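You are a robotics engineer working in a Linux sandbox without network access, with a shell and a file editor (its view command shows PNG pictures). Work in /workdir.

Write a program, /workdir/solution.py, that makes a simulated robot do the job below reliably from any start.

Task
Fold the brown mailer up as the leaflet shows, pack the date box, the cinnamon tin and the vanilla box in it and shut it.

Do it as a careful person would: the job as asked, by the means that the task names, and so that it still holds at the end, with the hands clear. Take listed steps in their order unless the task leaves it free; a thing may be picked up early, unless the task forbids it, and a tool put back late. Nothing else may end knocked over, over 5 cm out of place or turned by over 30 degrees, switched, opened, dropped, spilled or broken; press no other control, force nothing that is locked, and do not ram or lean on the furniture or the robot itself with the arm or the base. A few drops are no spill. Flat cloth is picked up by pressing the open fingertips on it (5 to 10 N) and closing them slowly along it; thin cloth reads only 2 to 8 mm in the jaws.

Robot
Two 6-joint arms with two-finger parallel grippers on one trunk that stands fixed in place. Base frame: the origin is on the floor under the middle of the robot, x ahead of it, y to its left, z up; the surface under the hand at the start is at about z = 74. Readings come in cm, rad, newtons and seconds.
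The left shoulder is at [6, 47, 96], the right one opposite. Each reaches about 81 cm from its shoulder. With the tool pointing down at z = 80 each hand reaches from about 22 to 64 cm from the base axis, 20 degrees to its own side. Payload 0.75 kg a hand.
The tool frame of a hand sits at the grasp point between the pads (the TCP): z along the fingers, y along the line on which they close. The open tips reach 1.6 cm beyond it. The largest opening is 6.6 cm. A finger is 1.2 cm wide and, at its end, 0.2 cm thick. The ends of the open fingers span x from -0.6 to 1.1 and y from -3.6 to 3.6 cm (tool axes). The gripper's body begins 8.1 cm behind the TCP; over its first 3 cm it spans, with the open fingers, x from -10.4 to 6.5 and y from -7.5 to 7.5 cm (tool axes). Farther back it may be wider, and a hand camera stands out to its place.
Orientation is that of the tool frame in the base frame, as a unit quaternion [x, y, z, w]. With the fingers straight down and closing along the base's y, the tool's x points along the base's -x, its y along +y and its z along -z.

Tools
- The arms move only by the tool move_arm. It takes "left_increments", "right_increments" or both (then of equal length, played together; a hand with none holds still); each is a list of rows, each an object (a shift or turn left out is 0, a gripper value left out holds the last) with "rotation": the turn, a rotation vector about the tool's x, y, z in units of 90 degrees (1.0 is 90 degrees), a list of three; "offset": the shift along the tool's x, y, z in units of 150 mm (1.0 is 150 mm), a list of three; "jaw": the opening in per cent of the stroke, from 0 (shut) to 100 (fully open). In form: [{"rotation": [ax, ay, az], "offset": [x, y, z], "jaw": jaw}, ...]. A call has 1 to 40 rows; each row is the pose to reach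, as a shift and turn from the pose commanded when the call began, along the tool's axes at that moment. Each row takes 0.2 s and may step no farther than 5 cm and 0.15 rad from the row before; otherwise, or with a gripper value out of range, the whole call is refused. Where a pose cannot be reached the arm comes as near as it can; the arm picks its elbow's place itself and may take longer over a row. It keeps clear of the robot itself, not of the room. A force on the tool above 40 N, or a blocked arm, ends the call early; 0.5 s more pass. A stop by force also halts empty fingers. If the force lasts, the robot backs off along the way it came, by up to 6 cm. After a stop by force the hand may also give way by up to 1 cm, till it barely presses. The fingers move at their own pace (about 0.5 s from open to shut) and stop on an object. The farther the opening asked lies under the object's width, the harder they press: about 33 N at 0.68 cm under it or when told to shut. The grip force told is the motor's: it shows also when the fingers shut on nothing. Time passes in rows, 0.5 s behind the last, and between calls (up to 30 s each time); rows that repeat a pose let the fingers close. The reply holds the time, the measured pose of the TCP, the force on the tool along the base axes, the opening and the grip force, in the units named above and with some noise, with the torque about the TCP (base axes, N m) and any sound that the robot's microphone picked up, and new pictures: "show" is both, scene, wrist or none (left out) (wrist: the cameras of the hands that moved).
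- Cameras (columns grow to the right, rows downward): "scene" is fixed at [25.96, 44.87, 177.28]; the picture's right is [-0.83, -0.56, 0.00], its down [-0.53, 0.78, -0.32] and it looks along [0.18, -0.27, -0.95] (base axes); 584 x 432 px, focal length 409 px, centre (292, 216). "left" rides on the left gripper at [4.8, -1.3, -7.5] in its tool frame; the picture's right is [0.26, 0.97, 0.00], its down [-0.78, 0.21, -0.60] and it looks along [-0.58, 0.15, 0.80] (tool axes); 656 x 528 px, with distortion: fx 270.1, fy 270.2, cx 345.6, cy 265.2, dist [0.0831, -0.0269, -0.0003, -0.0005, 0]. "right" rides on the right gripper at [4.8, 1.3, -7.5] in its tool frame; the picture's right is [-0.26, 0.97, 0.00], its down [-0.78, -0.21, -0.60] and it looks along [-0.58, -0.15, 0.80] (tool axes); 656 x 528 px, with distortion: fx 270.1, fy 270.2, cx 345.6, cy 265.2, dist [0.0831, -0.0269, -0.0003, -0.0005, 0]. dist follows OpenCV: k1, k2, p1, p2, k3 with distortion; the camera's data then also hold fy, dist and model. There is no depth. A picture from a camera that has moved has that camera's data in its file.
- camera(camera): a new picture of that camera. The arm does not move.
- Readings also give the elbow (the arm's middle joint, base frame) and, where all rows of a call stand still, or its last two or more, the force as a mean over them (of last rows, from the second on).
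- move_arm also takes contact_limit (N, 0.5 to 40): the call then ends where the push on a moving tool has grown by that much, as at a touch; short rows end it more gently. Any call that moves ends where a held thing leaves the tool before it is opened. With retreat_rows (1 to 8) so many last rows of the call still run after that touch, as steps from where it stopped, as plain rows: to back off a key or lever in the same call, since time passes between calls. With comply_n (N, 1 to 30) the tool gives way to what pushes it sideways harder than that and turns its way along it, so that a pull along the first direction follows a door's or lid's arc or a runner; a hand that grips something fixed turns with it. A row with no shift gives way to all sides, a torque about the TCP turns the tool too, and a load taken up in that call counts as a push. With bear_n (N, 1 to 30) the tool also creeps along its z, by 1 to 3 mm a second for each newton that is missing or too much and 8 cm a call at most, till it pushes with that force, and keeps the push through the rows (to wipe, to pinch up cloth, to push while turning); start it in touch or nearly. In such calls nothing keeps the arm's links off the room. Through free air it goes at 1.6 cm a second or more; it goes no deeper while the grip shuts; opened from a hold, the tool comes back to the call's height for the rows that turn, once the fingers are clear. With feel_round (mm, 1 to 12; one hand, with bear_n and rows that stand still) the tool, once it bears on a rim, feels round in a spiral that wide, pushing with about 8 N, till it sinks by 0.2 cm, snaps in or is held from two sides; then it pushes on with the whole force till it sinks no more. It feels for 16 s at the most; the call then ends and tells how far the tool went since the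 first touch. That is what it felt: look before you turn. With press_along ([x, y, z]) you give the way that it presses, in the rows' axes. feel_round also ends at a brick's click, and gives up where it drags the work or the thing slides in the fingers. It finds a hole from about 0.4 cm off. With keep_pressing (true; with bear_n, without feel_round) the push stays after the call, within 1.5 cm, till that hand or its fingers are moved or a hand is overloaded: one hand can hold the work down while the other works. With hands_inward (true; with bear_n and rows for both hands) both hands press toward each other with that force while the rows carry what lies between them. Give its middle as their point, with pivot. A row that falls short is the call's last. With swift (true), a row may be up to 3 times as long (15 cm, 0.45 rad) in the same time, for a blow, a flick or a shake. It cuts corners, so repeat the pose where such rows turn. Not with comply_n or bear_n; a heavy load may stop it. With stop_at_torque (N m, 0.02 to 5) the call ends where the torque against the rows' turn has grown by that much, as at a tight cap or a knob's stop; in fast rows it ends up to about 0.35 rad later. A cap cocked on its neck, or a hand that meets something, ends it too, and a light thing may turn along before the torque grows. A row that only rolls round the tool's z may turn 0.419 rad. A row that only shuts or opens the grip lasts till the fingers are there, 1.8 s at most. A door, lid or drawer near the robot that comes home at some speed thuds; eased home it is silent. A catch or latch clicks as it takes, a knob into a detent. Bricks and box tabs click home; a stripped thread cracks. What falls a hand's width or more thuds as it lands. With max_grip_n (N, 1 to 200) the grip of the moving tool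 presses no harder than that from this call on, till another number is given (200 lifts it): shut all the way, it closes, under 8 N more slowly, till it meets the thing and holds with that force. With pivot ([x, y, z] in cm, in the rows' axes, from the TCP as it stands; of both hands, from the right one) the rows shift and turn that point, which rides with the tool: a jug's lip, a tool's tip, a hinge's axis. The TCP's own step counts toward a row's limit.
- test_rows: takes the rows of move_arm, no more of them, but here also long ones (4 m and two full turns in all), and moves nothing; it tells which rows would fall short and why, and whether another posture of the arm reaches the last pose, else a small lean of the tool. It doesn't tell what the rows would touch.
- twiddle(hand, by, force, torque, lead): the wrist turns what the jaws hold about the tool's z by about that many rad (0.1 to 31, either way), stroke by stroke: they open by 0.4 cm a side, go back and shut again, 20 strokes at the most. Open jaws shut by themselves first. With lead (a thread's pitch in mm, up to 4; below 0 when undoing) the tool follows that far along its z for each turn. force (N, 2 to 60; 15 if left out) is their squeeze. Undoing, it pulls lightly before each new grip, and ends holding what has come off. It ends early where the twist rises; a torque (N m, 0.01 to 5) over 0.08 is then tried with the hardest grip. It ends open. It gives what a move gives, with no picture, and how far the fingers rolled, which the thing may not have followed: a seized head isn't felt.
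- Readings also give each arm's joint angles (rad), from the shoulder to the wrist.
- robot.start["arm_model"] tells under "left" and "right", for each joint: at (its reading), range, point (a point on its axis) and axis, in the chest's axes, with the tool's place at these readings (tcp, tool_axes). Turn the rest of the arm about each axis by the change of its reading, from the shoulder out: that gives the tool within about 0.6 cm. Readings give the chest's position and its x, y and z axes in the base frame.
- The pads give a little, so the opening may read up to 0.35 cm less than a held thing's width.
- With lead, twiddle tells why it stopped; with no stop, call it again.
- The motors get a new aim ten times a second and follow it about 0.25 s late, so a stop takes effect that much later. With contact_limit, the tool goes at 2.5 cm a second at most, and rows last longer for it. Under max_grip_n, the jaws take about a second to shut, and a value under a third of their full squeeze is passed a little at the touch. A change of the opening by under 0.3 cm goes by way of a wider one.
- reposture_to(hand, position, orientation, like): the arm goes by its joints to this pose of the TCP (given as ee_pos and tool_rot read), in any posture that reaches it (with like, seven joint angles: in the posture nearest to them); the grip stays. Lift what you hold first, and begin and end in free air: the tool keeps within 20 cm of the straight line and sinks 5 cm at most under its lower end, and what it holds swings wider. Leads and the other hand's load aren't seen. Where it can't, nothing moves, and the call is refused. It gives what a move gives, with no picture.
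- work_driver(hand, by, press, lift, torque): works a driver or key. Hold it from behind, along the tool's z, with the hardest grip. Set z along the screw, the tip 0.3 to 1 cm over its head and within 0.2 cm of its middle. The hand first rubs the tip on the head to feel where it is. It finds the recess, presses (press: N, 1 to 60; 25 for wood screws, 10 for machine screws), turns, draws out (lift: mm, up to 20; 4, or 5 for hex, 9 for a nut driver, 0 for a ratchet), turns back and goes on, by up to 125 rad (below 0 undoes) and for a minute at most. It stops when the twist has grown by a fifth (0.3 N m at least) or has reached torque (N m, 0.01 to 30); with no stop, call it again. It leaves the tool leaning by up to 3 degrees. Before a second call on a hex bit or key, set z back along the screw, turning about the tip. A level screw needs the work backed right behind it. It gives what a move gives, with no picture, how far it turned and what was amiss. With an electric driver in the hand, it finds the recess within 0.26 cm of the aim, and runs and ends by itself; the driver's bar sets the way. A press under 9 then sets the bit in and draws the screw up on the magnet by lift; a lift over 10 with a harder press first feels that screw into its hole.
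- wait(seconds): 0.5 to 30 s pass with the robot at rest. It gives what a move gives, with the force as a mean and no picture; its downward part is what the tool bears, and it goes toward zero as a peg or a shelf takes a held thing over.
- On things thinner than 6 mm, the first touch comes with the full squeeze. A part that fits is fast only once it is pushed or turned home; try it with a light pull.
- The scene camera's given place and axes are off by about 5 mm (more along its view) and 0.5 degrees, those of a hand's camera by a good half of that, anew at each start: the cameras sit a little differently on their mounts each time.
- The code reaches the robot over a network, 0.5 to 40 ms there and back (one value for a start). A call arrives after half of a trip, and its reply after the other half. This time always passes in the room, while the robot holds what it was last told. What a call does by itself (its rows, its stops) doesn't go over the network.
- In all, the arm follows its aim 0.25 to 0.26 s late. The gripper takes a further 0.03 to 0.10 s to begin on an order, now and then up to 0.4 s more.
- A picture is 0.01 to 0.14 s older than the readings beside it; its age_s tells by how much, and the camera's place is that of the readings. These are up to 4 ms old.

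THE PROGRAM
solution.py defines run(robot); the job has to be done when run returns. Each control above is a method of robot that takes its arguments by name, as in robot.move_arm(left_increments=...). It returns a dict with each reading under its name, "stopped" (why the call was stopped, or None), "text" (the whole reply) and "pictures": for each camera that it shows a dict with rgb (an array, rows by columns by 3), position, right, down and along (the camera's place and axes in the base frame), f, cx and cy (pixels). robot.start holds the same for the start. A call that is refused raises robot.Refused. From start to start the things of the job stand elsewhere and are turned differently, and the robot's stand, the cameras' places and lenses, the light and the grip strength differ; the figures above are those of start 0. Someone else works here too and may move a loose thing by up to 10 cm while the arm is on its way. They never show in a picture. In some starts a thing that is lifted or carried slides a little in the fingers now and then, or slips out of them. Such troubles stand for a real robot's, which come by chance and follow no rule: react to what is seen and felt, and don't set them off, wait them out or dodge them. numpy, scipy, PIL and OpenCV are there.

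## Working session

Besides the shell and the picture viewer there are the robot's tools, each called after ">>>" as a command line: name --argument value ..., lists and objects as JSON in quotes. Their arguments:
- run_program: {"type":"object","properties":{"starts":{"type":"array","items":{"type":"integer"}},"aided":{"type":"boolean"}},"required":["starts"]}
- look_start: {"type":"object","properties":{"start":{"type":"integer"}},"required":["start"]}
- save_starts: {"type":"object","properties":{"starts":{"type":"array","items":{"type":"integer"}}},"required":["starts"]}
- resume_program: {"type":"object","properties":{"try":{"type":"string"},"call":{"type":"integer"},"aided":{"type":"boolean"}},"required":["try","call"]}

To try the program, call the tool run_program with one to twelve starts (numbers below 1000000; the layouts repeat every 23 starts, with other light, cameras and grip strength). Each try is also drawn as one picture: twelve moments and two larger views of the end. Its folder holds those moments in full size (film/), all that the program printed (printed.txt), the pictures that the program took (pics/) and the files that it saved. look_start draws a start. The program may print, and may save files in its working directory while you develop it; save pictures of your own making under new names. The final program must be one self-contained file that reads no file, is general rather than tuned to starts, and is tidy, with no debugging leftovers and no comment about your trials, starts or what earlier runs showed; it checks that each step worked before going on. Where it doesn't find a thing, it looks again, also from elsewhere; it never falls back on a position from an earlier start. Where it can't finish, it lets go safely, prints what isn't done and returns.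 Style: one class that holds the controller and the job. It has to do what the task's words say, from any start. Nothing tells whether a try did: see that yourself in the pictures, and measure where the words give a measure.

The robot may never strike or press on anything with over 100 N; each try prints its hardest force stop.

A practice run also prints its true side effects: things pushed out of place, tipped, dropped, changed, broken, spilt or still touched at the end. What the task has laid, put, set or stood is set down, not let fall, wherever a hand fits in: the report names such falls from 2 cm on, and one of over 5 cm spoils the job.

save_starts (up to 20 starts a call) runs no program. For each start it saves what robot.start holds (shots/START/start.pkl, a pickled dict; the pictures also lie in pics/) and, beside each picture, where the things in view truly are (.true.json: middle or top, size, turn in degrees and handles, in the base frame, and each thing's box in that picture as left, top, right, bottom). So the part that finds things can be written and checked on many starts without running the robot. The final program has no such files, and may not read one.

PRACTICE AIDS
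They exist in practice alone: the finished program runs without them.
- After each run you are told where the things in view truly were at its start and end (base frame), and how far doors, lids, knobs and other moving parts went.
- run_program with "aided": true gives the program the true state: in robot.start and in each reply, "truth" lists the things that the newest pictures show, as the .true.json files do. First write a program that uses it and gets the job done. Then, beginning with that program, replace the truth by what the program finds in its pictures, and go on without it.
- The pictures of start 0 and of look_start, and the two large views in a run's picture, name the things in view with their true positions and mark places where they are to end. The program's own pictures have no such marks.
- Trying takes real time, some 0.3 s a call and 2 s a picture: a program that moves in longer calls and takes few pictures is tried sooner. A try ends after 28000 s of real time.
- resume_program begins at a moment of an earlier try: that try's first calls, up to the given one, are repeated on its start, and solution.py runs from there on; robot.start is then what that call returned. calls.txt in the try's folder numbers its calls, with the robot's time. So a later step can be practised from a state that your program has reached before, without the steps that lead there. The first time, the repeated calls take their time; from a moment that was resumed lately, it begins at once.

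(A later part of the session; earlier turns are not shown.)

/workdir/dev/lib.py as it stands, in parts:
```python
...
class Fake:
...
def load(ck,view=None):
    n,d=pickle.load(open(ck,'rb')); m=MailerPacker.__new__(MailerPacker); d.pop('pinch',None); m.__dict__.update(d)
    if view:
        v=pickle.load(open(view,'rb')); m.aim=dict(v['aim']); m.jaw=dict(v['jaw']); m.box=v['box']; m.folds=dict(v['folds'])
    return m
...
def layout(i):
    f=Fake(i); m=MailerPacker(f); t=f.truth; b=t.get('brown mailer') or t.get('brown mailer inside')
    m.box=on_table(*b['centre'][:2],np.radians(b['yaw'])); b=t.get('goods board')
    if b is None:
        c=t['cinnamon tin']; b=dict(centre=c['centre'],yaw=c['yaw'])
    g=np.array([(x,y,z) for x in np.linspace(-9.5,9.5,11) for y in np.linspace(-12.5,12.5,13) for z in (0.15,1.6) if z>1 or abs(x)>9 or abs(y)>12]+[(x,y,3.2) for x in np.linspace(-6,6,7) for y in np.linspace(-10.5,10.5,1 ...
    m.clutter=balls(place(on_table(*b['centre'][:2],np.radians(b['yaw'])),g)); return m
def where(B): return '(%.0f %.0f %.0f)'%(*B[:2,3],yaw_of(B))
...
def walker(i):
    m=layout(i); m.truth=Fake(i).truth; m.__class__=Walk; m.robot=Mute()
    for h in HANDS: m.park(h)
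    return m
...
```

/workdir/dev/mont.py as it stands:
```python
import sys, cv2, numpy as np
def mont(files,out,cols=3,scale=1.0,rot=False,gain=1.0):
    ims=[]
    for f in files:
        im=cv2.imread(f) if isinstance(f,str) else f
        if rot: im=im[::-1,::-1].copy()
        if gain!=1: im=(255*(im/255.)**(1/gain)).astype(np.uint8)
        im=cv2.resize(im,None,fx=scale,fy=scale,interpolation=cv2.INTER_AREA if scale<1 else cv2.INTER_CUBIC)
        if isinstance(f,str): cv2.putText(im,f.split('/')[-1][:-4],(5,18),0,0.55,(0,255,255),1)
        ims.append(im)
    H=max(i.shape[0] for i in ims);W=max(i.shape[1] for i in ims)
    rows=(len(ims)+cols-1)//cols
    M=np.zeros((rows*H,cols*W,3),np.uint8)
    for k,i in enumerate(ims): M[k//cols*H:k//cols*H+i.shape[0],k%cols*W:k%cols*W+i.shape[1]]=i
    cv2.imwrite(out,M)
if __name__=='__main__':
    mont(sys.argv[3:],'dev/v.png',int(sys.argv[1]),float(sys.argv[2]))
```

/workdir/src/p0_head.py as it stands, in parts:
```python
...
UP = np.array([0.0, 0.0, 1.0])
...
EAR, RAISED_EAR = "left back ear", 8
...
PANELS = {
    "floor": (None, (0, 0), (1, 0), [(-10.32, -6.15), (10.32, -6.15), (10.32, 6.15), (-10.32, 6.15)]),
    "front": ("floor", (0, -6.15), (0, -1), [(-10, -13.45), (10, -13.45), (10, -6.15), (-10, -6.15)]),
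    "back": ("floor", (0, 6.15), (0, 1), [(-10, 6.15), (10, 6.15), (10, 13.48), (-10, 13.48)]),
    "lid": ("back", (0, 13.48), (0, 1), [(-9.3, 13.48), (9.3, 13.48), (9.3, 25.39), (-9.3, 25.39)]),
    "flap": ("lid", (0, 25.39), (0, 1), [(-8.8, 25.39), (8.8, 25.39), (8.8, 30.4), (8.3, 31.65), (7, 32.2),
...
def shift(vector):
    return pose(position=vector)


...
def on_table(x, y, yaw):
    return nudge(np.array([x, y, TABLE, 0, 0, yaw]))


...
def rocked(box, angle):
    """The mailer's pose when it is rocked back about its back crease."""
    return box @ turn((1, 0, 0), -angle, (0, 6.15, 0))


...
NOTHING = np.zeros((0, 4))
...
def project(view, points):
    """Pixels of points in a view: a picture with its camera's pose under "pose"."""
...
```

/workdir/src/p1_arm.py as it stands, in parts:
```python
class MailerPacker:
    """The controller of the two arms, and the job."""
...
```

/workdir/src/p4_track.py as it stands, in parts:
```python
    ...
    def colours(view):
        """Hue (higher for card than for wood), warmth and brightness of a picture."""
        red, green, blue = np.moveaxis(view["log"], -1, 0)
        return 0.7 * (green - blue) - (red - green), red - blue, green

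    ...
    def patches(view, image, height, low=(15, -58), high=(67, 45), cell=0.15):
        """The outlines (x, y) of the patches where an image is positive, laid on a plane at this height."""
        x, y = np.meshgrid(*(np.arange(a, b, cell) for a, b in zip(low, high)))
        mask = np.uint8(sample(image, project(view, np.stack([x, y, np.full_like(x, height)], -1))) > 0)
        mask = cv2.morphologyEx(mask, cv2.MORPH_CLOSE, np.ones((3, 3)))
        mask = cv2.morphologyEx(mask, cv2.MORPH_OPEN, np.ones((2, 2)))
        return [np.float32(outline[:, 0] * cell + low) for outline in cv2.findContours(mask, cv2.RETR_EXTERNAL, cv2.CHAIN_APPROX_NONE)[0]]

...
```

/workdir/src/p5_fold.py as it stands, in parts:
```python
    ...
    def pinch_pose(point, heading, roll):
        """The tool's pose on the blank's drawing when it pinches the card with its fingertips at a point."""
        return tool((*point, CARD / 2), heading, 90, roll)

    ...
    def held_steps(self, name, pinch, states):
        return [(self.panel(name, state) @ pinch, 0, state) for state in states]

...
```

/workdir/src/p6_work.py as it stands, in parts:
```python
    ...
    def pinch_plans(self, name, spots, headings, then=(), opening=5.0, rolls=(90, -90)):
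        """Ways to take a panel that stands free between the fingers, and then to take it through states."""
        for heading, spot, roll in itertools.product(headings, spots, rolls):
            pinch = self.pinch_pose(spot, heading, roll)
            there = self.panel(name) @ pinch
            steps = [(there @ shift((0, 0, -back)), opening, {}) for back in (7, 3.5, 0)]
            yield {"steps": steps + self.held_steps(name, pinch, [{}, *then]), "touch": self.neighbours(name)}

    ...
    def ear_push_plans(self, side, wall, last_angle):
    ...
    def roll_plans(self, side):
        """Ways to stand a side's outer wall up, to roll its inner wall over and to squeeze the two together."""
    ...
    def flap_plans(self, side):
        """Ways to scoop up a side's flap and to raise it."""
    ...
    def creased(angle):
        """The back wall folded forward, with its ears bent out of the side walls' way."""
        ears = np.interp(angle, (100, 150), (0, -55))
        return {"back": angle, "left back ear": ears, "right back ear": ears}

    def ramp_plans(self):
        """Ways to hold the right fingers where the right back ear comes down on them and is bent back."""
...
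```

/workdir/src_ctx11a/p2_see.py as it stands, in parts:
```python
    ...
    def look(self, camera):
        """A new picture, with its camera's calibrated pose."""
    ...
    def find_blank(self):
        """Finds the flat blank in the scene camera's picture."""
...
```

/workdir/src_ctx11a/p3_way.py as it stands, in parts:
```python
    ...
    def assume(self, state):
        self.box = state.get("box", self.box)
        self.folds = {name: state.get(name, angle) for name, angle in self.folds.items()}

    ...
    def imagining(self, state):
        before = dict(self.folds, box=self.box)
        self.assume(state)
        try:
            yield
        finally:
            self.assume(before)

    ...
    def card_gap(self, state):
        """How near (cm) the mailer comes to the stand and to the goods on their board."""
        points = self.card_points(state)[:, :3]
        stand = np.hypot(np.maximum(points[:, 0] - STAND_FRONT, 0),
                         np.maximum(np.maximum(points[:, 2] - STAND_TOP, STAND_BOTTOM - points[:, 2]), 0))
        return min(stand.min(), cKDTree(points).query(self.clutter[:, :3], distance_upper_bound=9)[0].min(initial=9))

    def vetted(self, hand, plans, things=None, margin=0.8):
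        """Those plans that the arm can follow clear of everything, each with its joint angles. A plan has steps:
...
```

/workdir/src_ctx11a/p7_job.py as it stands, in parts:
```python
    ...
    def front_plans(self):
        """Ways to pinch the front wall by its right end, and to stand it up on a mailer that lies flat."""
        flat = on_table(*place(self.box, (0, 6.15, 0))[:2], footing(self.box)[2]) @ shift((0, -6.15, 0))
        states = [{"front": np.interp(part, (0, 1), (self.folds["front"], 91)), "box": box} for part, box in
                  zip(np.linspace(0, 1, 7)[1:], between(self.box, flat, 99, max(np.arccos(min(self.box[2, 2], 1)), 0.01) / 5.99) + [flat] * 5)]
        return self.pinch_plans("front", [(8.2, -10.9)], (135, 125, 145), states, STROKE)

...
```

View /workdir/dev/v.png

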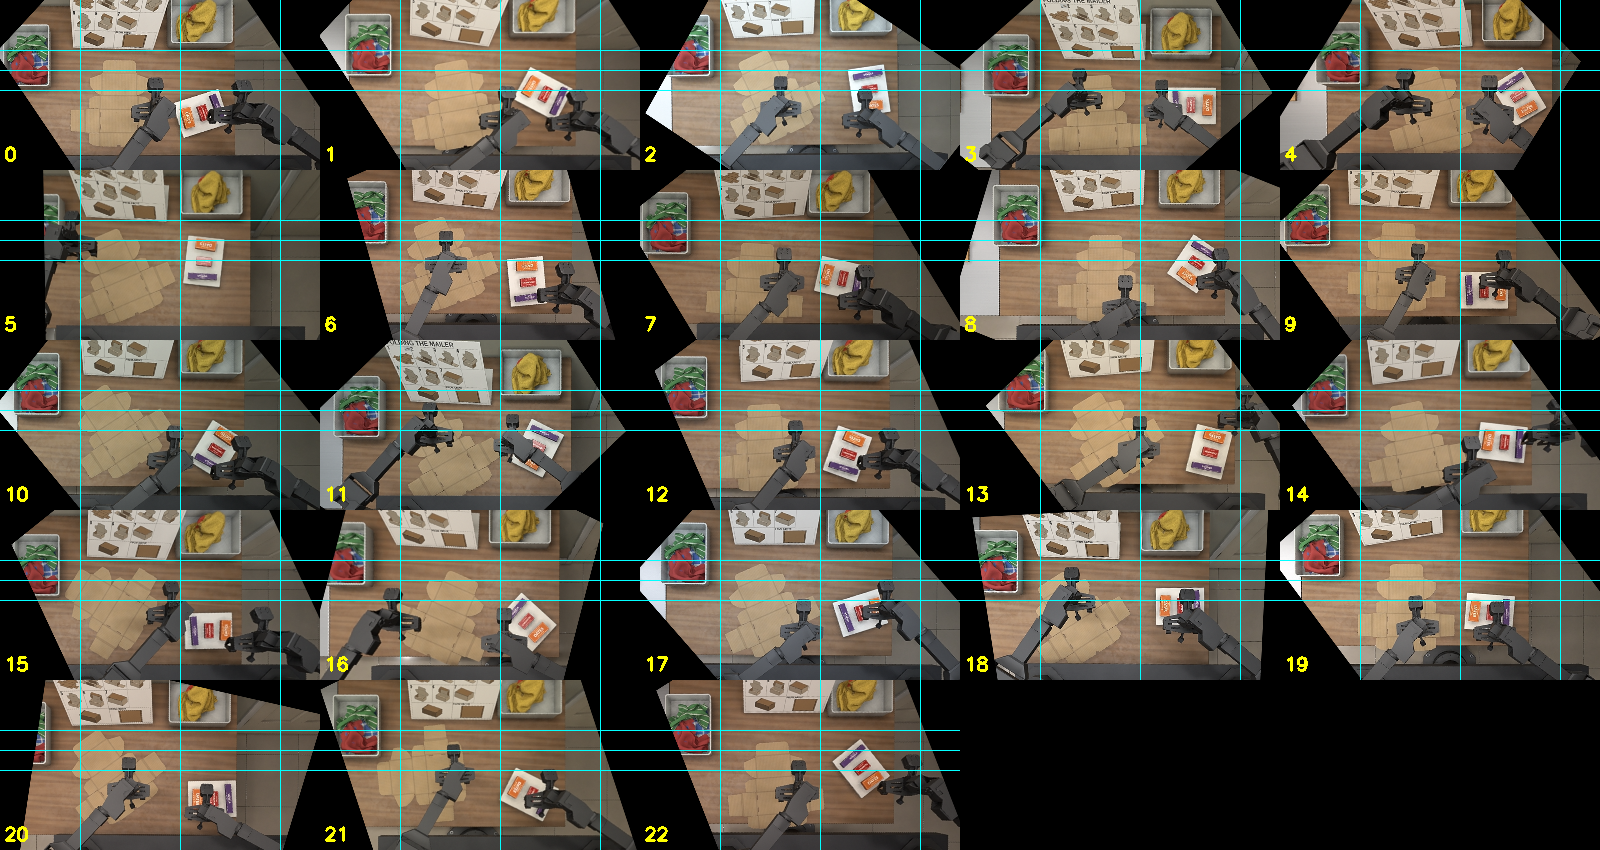

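```bash
cd /workdir/dev; export OMP_NUM_THREADS=1; cat > map1.py <<'E'
from lib import *
from multiprocessing import Pool
def base():
    m=walker(1); m.clutter=NOTHING; return m
M=base()
def ok(m,hand,plans,margin,things=None): return next(m.vetted(hand,plans,m.clutter if things is None else things,margin),None)
def crease(p):
    m=M; m.assume({**{n:0 for n in PANELS},'box':on_table(p[0],p[1],np.radians(p[2])),'back':90}); o=''
    pinch=m.pinch_pose((-11.3,11.1),-33,-90)
    st=[dict(m.creased(a)) for a in (90,110,130,150,165,176)]
    l=ok(m,'left',[{'steps':m.held_steps(EAR,pinch,st),'touch':[EAR,'back'],'avoid':[]}],-9)
    r=ok(m,'right',m.ramp_plans(),0.8)
    return '.' if l and r else 'L' if r else 'R' if l else 'X'
def rock(p):
    m=M; flat=on_table(p[0],p[1],np.radians(p[2])); m.assume({**{n:0 for n in PANELS},'box':flat,'back':92,EAR:-10,'right back ear':-40})
    st=[{EAR:12}]+[{"box": rocked(flat, a), EAR: np.interp(a, (0, 66), (12, 33))} for a in range(11, 67, 11)]
    l=ok(m,'left',m.pinch_plans(EAR,[(-12.2,10.3)],(-25,-20,-30),st,rolls=[-90]),-2)
    m.assume({'box':rocked(flat,43),'back':72,EAR:33,'right back ear':-12})
    r=ok(m,'right',m.front_plans(),0.4)
    return '.' if l and r else 'L' if r else 'R' if l else 'X'
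def side(p):
    m=M; flat=on_table(p[0],p[1],np.radians(p[2])); m.assume({**{n:0 for n in PANELS},'box':flat,'back':76,'front':90,EAR:5,'right back ear':-15})
    r=ok(m,'right',[{'steps':m.held_steps('front',m.pinch_pose((8.2,-10.9),135,roll),[{},{'box':shift(3.5*UP)@flat}]),'touch':['front','right front ear']} for roll in (90,-90)],0.2)
    if not r: return 'R'
    if not ok(m,'left',m.ear_push_plans('left','back',149),-1): return 'b'
    m.assume({EAR:90,'back':80})
    if not ok(m,'left',m.ear_push_plans('left','front',149),-1): return 'f'
    m.assume({'left front ear':90})
    with m.imagining({'box':rocked(flat,11),'front':82}):
        if not ok(m,'left',m.flap_plans('left'),0): return 's'
    m.assume({'left outer':42})
    if not ok(m,'left',m.roll_plans('left'),-0.5): return 'r'
    return '.'
if __name__=='__main__':
    f=eval(sys.argv[1]); X=range(32,47,2); Y=range(36,17,-2); W=range(-130,-69,10)
    pts=[(x,y,w) for w in W for y in Y for x in X]
    with Pool(2) as p: R=dict(zip(pts,p.map(f,pts,8)))
    print('    '+'  '.join('%-8d'%w for w in W))
    for y in Y: print('%2d  '%y+'  '.join(''.join(R[x,y,w] for x in X) for w in W))
E
for f in crease rock side; do echo $f "(columns x=32..46)"; python3 map1.py $f; done
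```

```text
crease (columns x=32..46)
    -130      -120      -110      -100      -90       -80       -70     
36  RRXXXXXX  RRRRXXXX  RRRRRRRX  RRRRRRRR  XXXXRRRR  XXXXXXXX  XXXXXXXX
34  RRXXXXXX  RRRRRXXX  R.RRRRRX  ..RRRRRR  XXXXXRRR  XXXXXXXX  XXXXXXXX
32  RRXXXXXX  RRR.RXXX  R....RRR  LL..RRRR  LLLXXXRR  XXXXXXXX  XXXXXXXX
30  RRRXXLLX  RRR..LLX  R.....RR  LLL..RRR  LLLLXXXR  LLXXXXXX  XXXXXXXX
28  RRRXXLLL  RRR...LL  R.......  LLLL...R  LLLLLLXX  LLLXXXXX  XXXXXXXX
26  RRRXXLLL  RRR...LL  X.......  LLLL....  LLLLLLLX  LLLLXXXX  LXXXXXXX
24  RRRRXLLL  RRR...LL  X.......  LLLLL...  LLLLLLLL  LLLLLXXX  LLXXXXXX
22  RRRRXLLL  RRR...LL  XL......  LLLLLL..  LLLLLLLL  LLLLLLXX  LLLXXXXX
20  RRRRXLLL  RRR...LL  XL......  LLLLLLLL  LLLLLLLL  LLLLLLLX  LLLLXXXX
18  RRRRXLLL  RRR...LL  XLL.....  LLLLLLLL  LLLLLLLL  LLLLLLLL  LLLLLXXX
rock (columns x=32..46)
    -130      -120      -110      -100      -90       -80       -70     
36  XXXXXXXX  RRXXXXXX  RRRRXXXX  RRRRRRXX  RRRRRRRR  RRRRRRRR  RRRRRRRR
34  RXXXXXXX  RRXXXXXX  RRRRXXXX  RRRRRRXX  RRRRRRRR  RRRRRRRR  RRRRRRRR
32  RXXXXXXX  RRRXXXXX  RRRRXXXX  RRRRRRXX  RRRRRRRR  RRRRRRRR  RRRRRRRR
30  RXXXXXXX  RRRXXXXX  RRRRXXXX  RRR.RRXX  R...RRRR  RRRRRRRR  RRRRRRRR
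28  RXXXXXXX  RRRXXXXX  RRRRLLXX  R.R..RRX  ....RRRR  ....RRRR  .RRRRRRR
26  RXXXXXXX  RRRXXXXX  RRRR.LLL  R......X  ......RR  .....RRR  ...RRRRR
24  RXXXXXXX  RRRXXLLL  RR...LLL  R......L  ......RR  .......R  ....RRRR
22  RXXXXXXX  RRRXXLLL  RR...LLL  R......L  .......R  ........  .....RRR
20  RXXXXXLL  RRXLLLLL  RR...LLL  R......L  ........  ........  ......RR
18  XXXXXLLL  RRXLLLLL  RR...LLL  R......L  ........  ........  .......R
side (columns x=32..46)
    -130      -120      -110      -100      -90       -80       -70     
36  RRRRRRRR  RRRRRRRR  RRRRRRRR  RRRRRRRR  RRRRRRRR  RRRRRRRR  RRRRRRRR
34  RRRRRRRR  RRRRRRRR  RRRRRRRR  RRRRRRRR  RRRRRRRR  RRRRRRRR  RRRRRRRR
32  RRRRRRRR  RRRRRRRR  RRRRRRRR  RRRRRRRR  RRRRRRRR  RRRRRRRR  RRRRRRRR
30  RRRRRRRR  RRRRRRRR  RRRRRRRR  ...RRRRR  ...RRRRR  fRRRRRRR  RRRRRRRR
28  RRRRRRRR  RRRRRRRR  RR..RRRR  .....RRR  .....RRR  ff.RRRRR  fRRRRRRR
26  RRRRRRRR  RRRbbRRR  RR...bbR  .......R  ......RR  fff..RRR  fffRRRRR
24  RRRRRRRR  RRRbbbbb  RR...bbb  .......b  f.......  fff...RR  ffffRRRR
22  RRRRbbbb  RRRbbbbb  RR...bbb  ........  f.......  ffff....  fffffRRR
20  RRRRbbbb  RRRbbbbb  RR...bbb  ........  f.......  fff.....  fffff.RR
18  RRRRbbbb  RRRbbbbb  RR...bbb  ........  f.......  ff......  fffff..R
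```

```bash
cd /workdir/dev; export OMP_NUM_THREADS=1; cat > t1.py <<'E'
from lib import *
for i in range(23):
    m=layout(i); o='%2d %s '%(i,where(m.box)); m.folds['back']=90
    for x,w in ((40,-112),(42,-106),(36,-100),(36,-92),(34,-85),(38,-85)):
        y=next(y for y in np.arange(14,40,0.5) if m.card_gap({'box':on_table(x,y,np.radians(w))})>1.5)
        o+='  (%d,%d): %.1f'%(x,w,y)
    print(o)
E
python3 t1.py; sed -n '/^   \[2[0-3]/p' ../runs/061_start7/log.txt | cut -c1-100 | head -8; python3 - <<'E'
import pickle,glob
for f in sorted(glob.glob('/workdir/runs/061_start7/v*.pkl')):
    d=pickle.load(open(f,'rb')); t=d['truth'].get('date box')
    if 'date box' in d['new']: print(f[-7:-4],t['centre'][:2],end='; ')
E
```

```text
 0 (35 30 -91)   (40,-112): 27.0  (42,-106): 29.0  (36,-100): 28.0  (36,-92): 29.0  (34,-85): 28.5  (38,-85): 29.5
 1 (35 20 -80)   (40,-112): 14.0  (42,-106): 14.0  (36,-100): 14.0  (36,-92): 14.0  (34,-85): 14.0  (38,-85): 19.0
 2 (40 23 -66)   (40,-112): 14.0  (42,-106): 14.0  (36,-100): 14.0  (36,-92): 14.0  (34,-85): 14.0  (38,-85): 14.0
 3 (28 23 -86)   (40,-112): 14.0  (42,-106): 14.5  (36,-100): 14.5  (36,-92): 14.0  (34,-85): 14.0  (38,-85): 14.5
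 4 (31 14 -74)   (40,-112): 14.0  (42,-106): 14.0  (36,-100): 14.0  (36,-92): 14.0  (34,-85): 14.0  (38,-85): 14.0
 5 (36 29 -66)   (40,-112): 20.0  (42,-106): 27.0  (36,-100): 21.0  (36,-92): 26.5  (34,-85): 26.0  (38,-85): 26.5
 6 (40 24 -69)   (40,-112): 20.5  (42,-106): 21.0  (36,-100): 20.5  (36,-92): 20.5  (34,-85): 20.0  (38,-85): 20.5
 7 (27 32 -93)   (40,-112): 28.5  (42,-106): 27.5  (36,-100): 28.5  (36,-92): 28.5  (34,-85): 28.5  (38,-85): 29.0
 8 (32 18 -90)   (40,-112): 14.0  (42,-106): 14.0  (36,-100): 14.0  (36,-92): 14.0  (34,-85): 14.0  (38,-85): 14.0
 9 (38 32 -92)   (40,-112): 26.5  (42,-106): 27.0  (36,-100): 27.0  (36,-92): 26.5  (34,-85): 26.5  (38,-85): 26.5
10 (44 27 -57)   (40,-112): 22.0  (42,-106): 21.0  (36,-100): 22.5  (36,-92): 22.0  (34,-85): 22.0  (38,-85): 22.0
11 (32 25 -60)   (40,-112): 23.0  (42,-106): 23.0  (36,-100): 24.0  (36,-92): 23.5  (34,-85): 23.0  (38,-85): 23.5
12 (34 25 -87)   (40,-112): 22.0  (42,-106): 21.5  (36,-100): 23.0  (36,-92): 23.0  (34,-85): 23.5  (38,-85): 22.5
13 (38 11 -59)   (40,-112): 14.0  (42,-106): 14.0  (36,-100): 14.0  (36,-92): 14.0  (34,-85): 14.0  (38,-85): 14.0
14 (34 20 -79)   (40,-112): 16.5  (42,-106): 16.5  (36,-100): 17.0  (36,-92): 16.5  (34,-85): 16.5  (38,-85): 16.5
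15 (44 28 -32)   (40,-112): 22.5  (42,-106): 23.0  (36,-100): 23.0  (36,-92): 22.5  (34,-85): 22.5  (38,-85): 23.0
16 (34 32 -114)   (40,-112): 23.5  (42,-106): 29.5  (36,-100): 25.5  (36,-92): 29.5  (34,-85): 29.0  (38,-85): 29.5
17 (38 22 -66)   (40,-112): 14.0  (42,-106): 16.5  (36,-100): 15.0  (36,-92): 16.0  (34,-85): 15.5  (38,-85): 17.0
18 (34 29 -57)   (40,-112): 17.0  (42,-106): 19.5  (36,-100): 19.5  (36,-92): 19.5  (34,-85): 19.0  (38,-85): 19.0
19 (38 29 -90)   (40,-112): 26.0  (42,-106): 25.5  (36,-100): 26.0  (36,-92): 25.5  (34,-85): 25.5  (38,-85): 26.0
20 (41 30 -54)   (40,-112): 22.0  (42,-106): 22.0  (36,-100): 22.5  (36,-92): 22.0  (34,-85): 22.0  (38,-85): 22.0
21 (50 31 6)   (40,-112): 26.5  (42,-106): 25.5  (36,-100): 26.5  (36,-92): 26.5  (34,-85): 26.0  (38,-85): 26.5
22 (33 22 -86)   (40,-112): 14.0  (42,-106): 14.0  (36,-100): 14.0  (36,-92): 14.0  (34,-85): 14.0  (38,-85): 14.0
   [200] rock_back (38.7 28.8 -83) moved [1.3 2.9 0.1] [-1.  0. 15.]   ERR [-0.1  0.1  0.1] [-1.  0.
   [202] rock_back (38.8 28.8 -83) moved [1.3 3.  0.2] [-2.  0. 15.]   ERR [0.  0.1 0.1] [-1.  0.  0
   [212] recover (39.0 28.8 -86) moved [ 0.   0.2 -0.2] [ 2.  0. -3.] front=10 back=84 flap=0 Lfront
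   [218] begin (39.0 28.7 -86) moved [0.1 0.  0. ] [0. 0. 0.] 
   [221] rock_back (38.9 28.8 -85) moved [ 0.1 -0.1  0.3] [2. 0. 1.]   ERR [0.  0.  0.2] [2. 0. 0.] 
   [223] rock_back (37.6 23.1 -93) moved [-0.3  1.5  0.1] [1. 0. 5.] 
   [232] recover (37.6 23.1 -93) moved [ 0.   0.  -0.1] [-1.  0.  0.] front=-2 back=85 flap=0 Lfront
   [238] begin (37.6 23.3 -93) moved [-0.2  0.   0. ] [0. 0. 0.] 
010 [42.8, -5.3]; 016 [42.8, -5.3]; 021 [42.8, -5.3]; 028 [42.8, -5.3]; 032 [42.8, -5.3]; 035 [42.8, -5.3]; 040 [42.8, -5.3]; 046 [42.8, -5.3]; 048 [42.8, -5.3]; 050 [42.8, -5.3]; 053 [42.8, -5.3]; 055 [42.8, -5.3]; 058 [42.8, -5.3]; 061 [42.8, -5.3]; 062 [42.8, -5.3]; 063 [42.8, -5.3]; 067 [42.8, -5.3]; 074 [42.8, -5.3]; 096 [42.8, -5.3]; 110 [42.8, -5.3]; 124 [42.8, -5.3]; 132 [42.8, -5.3]; 137 [42.8, -5.3]; 140 [42.8, -5.3]; 142 [42.8, -5.3]; 150 [42.8, -5.3]; 151 [42.8, -5.3]; 156 [42.8, -5.3]; 161 [42.8, -5.3]; 180 [42.8, -5.3]; 188 [42.8, -5.3]; 193 [42.8, -5.3]; 196 [42.8, -5.3]; 198 [42.8, -5.3]; 200 [42.8, -5.3]; 202 [42.8, -5.3]; 212 [42.8, -5.3]; 213 [42.8, -5.3]; 218 [42.8, -5.3]; 221 [42.8, -5.3]; 223 [41.1, -7.2]; 232 [41.1, -7.2]; 233 [41.1, -7.2]; 238 [41.1, -7.2]; 241 [41.1, -7.2]; 243 [41.1, -7.2]; 245 [41.1, -7.2]; 258 [41.1, -7.2]; 261 [41.1, -7.2]; 270 [41.1, -7.2]; 282 [41.1, -7.2]; 284 [41.1, -7.2]; 295 [41.1, -7.2]; 317 [41.1, -7.2]; 321 [41.1, -7.2]; 322 [41.1, -7.2]; 344 [41.1, -7.2]; 
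```

```bash
cd /workdir/dev; export OMP_NUM_THREADS=1; cp -r ../src ../src_ctx12a; cat > t1.py <<'E'
from lib import *
ims=[]
def room(m,view):
    _, warmth, light = m.colours(view)
    pale = np.minimum(m.tints[1] - 0.2 - warmth, light - m.tints[2] + 0.6)
    out=[]
    for o in m.patches(view, pale, 80.5, (42, 12), (85, 72), 0.3):
        h=cv2.convexHull(o)[:,0]
        if cv2.contourArea(h)>15: out.append(h)
    return out
for i in range(23):
    f=Fake(i); m=MailerPacker(f); m.find_blank(); v=m.look('scene')
    x,y=np.meshgrid(np.arange(90,30,-0.25),np.arange(80,0,-0.25),indexing='ij')
    px=project(v,np.stack([x,y,np.full_like(x,80.5)],-1)).astype(np.float32)
    im=cv2.remap(v['rgb'],px[...,0],px[...,1],cv2.INTER_LINEAR)
    for h in room(m,v): cv2.polylines(im,[np.int32(np.c_[(80-h[:,1])*4,(90-h[:,0])*4])],True,(255,0,255),1)
    cv2.putText(im,str(i),(4,230),0,0.6,(255,255,0),2); ims.append(im)
ims+=[ims[0]*0]
cv2.imwrite('v.png',np.vstack([np.hstack(ims[k:k+6]) for k in range(0,24,6)])[...,::-1])
E
python3 t1.py
```

```text
(no output)
```

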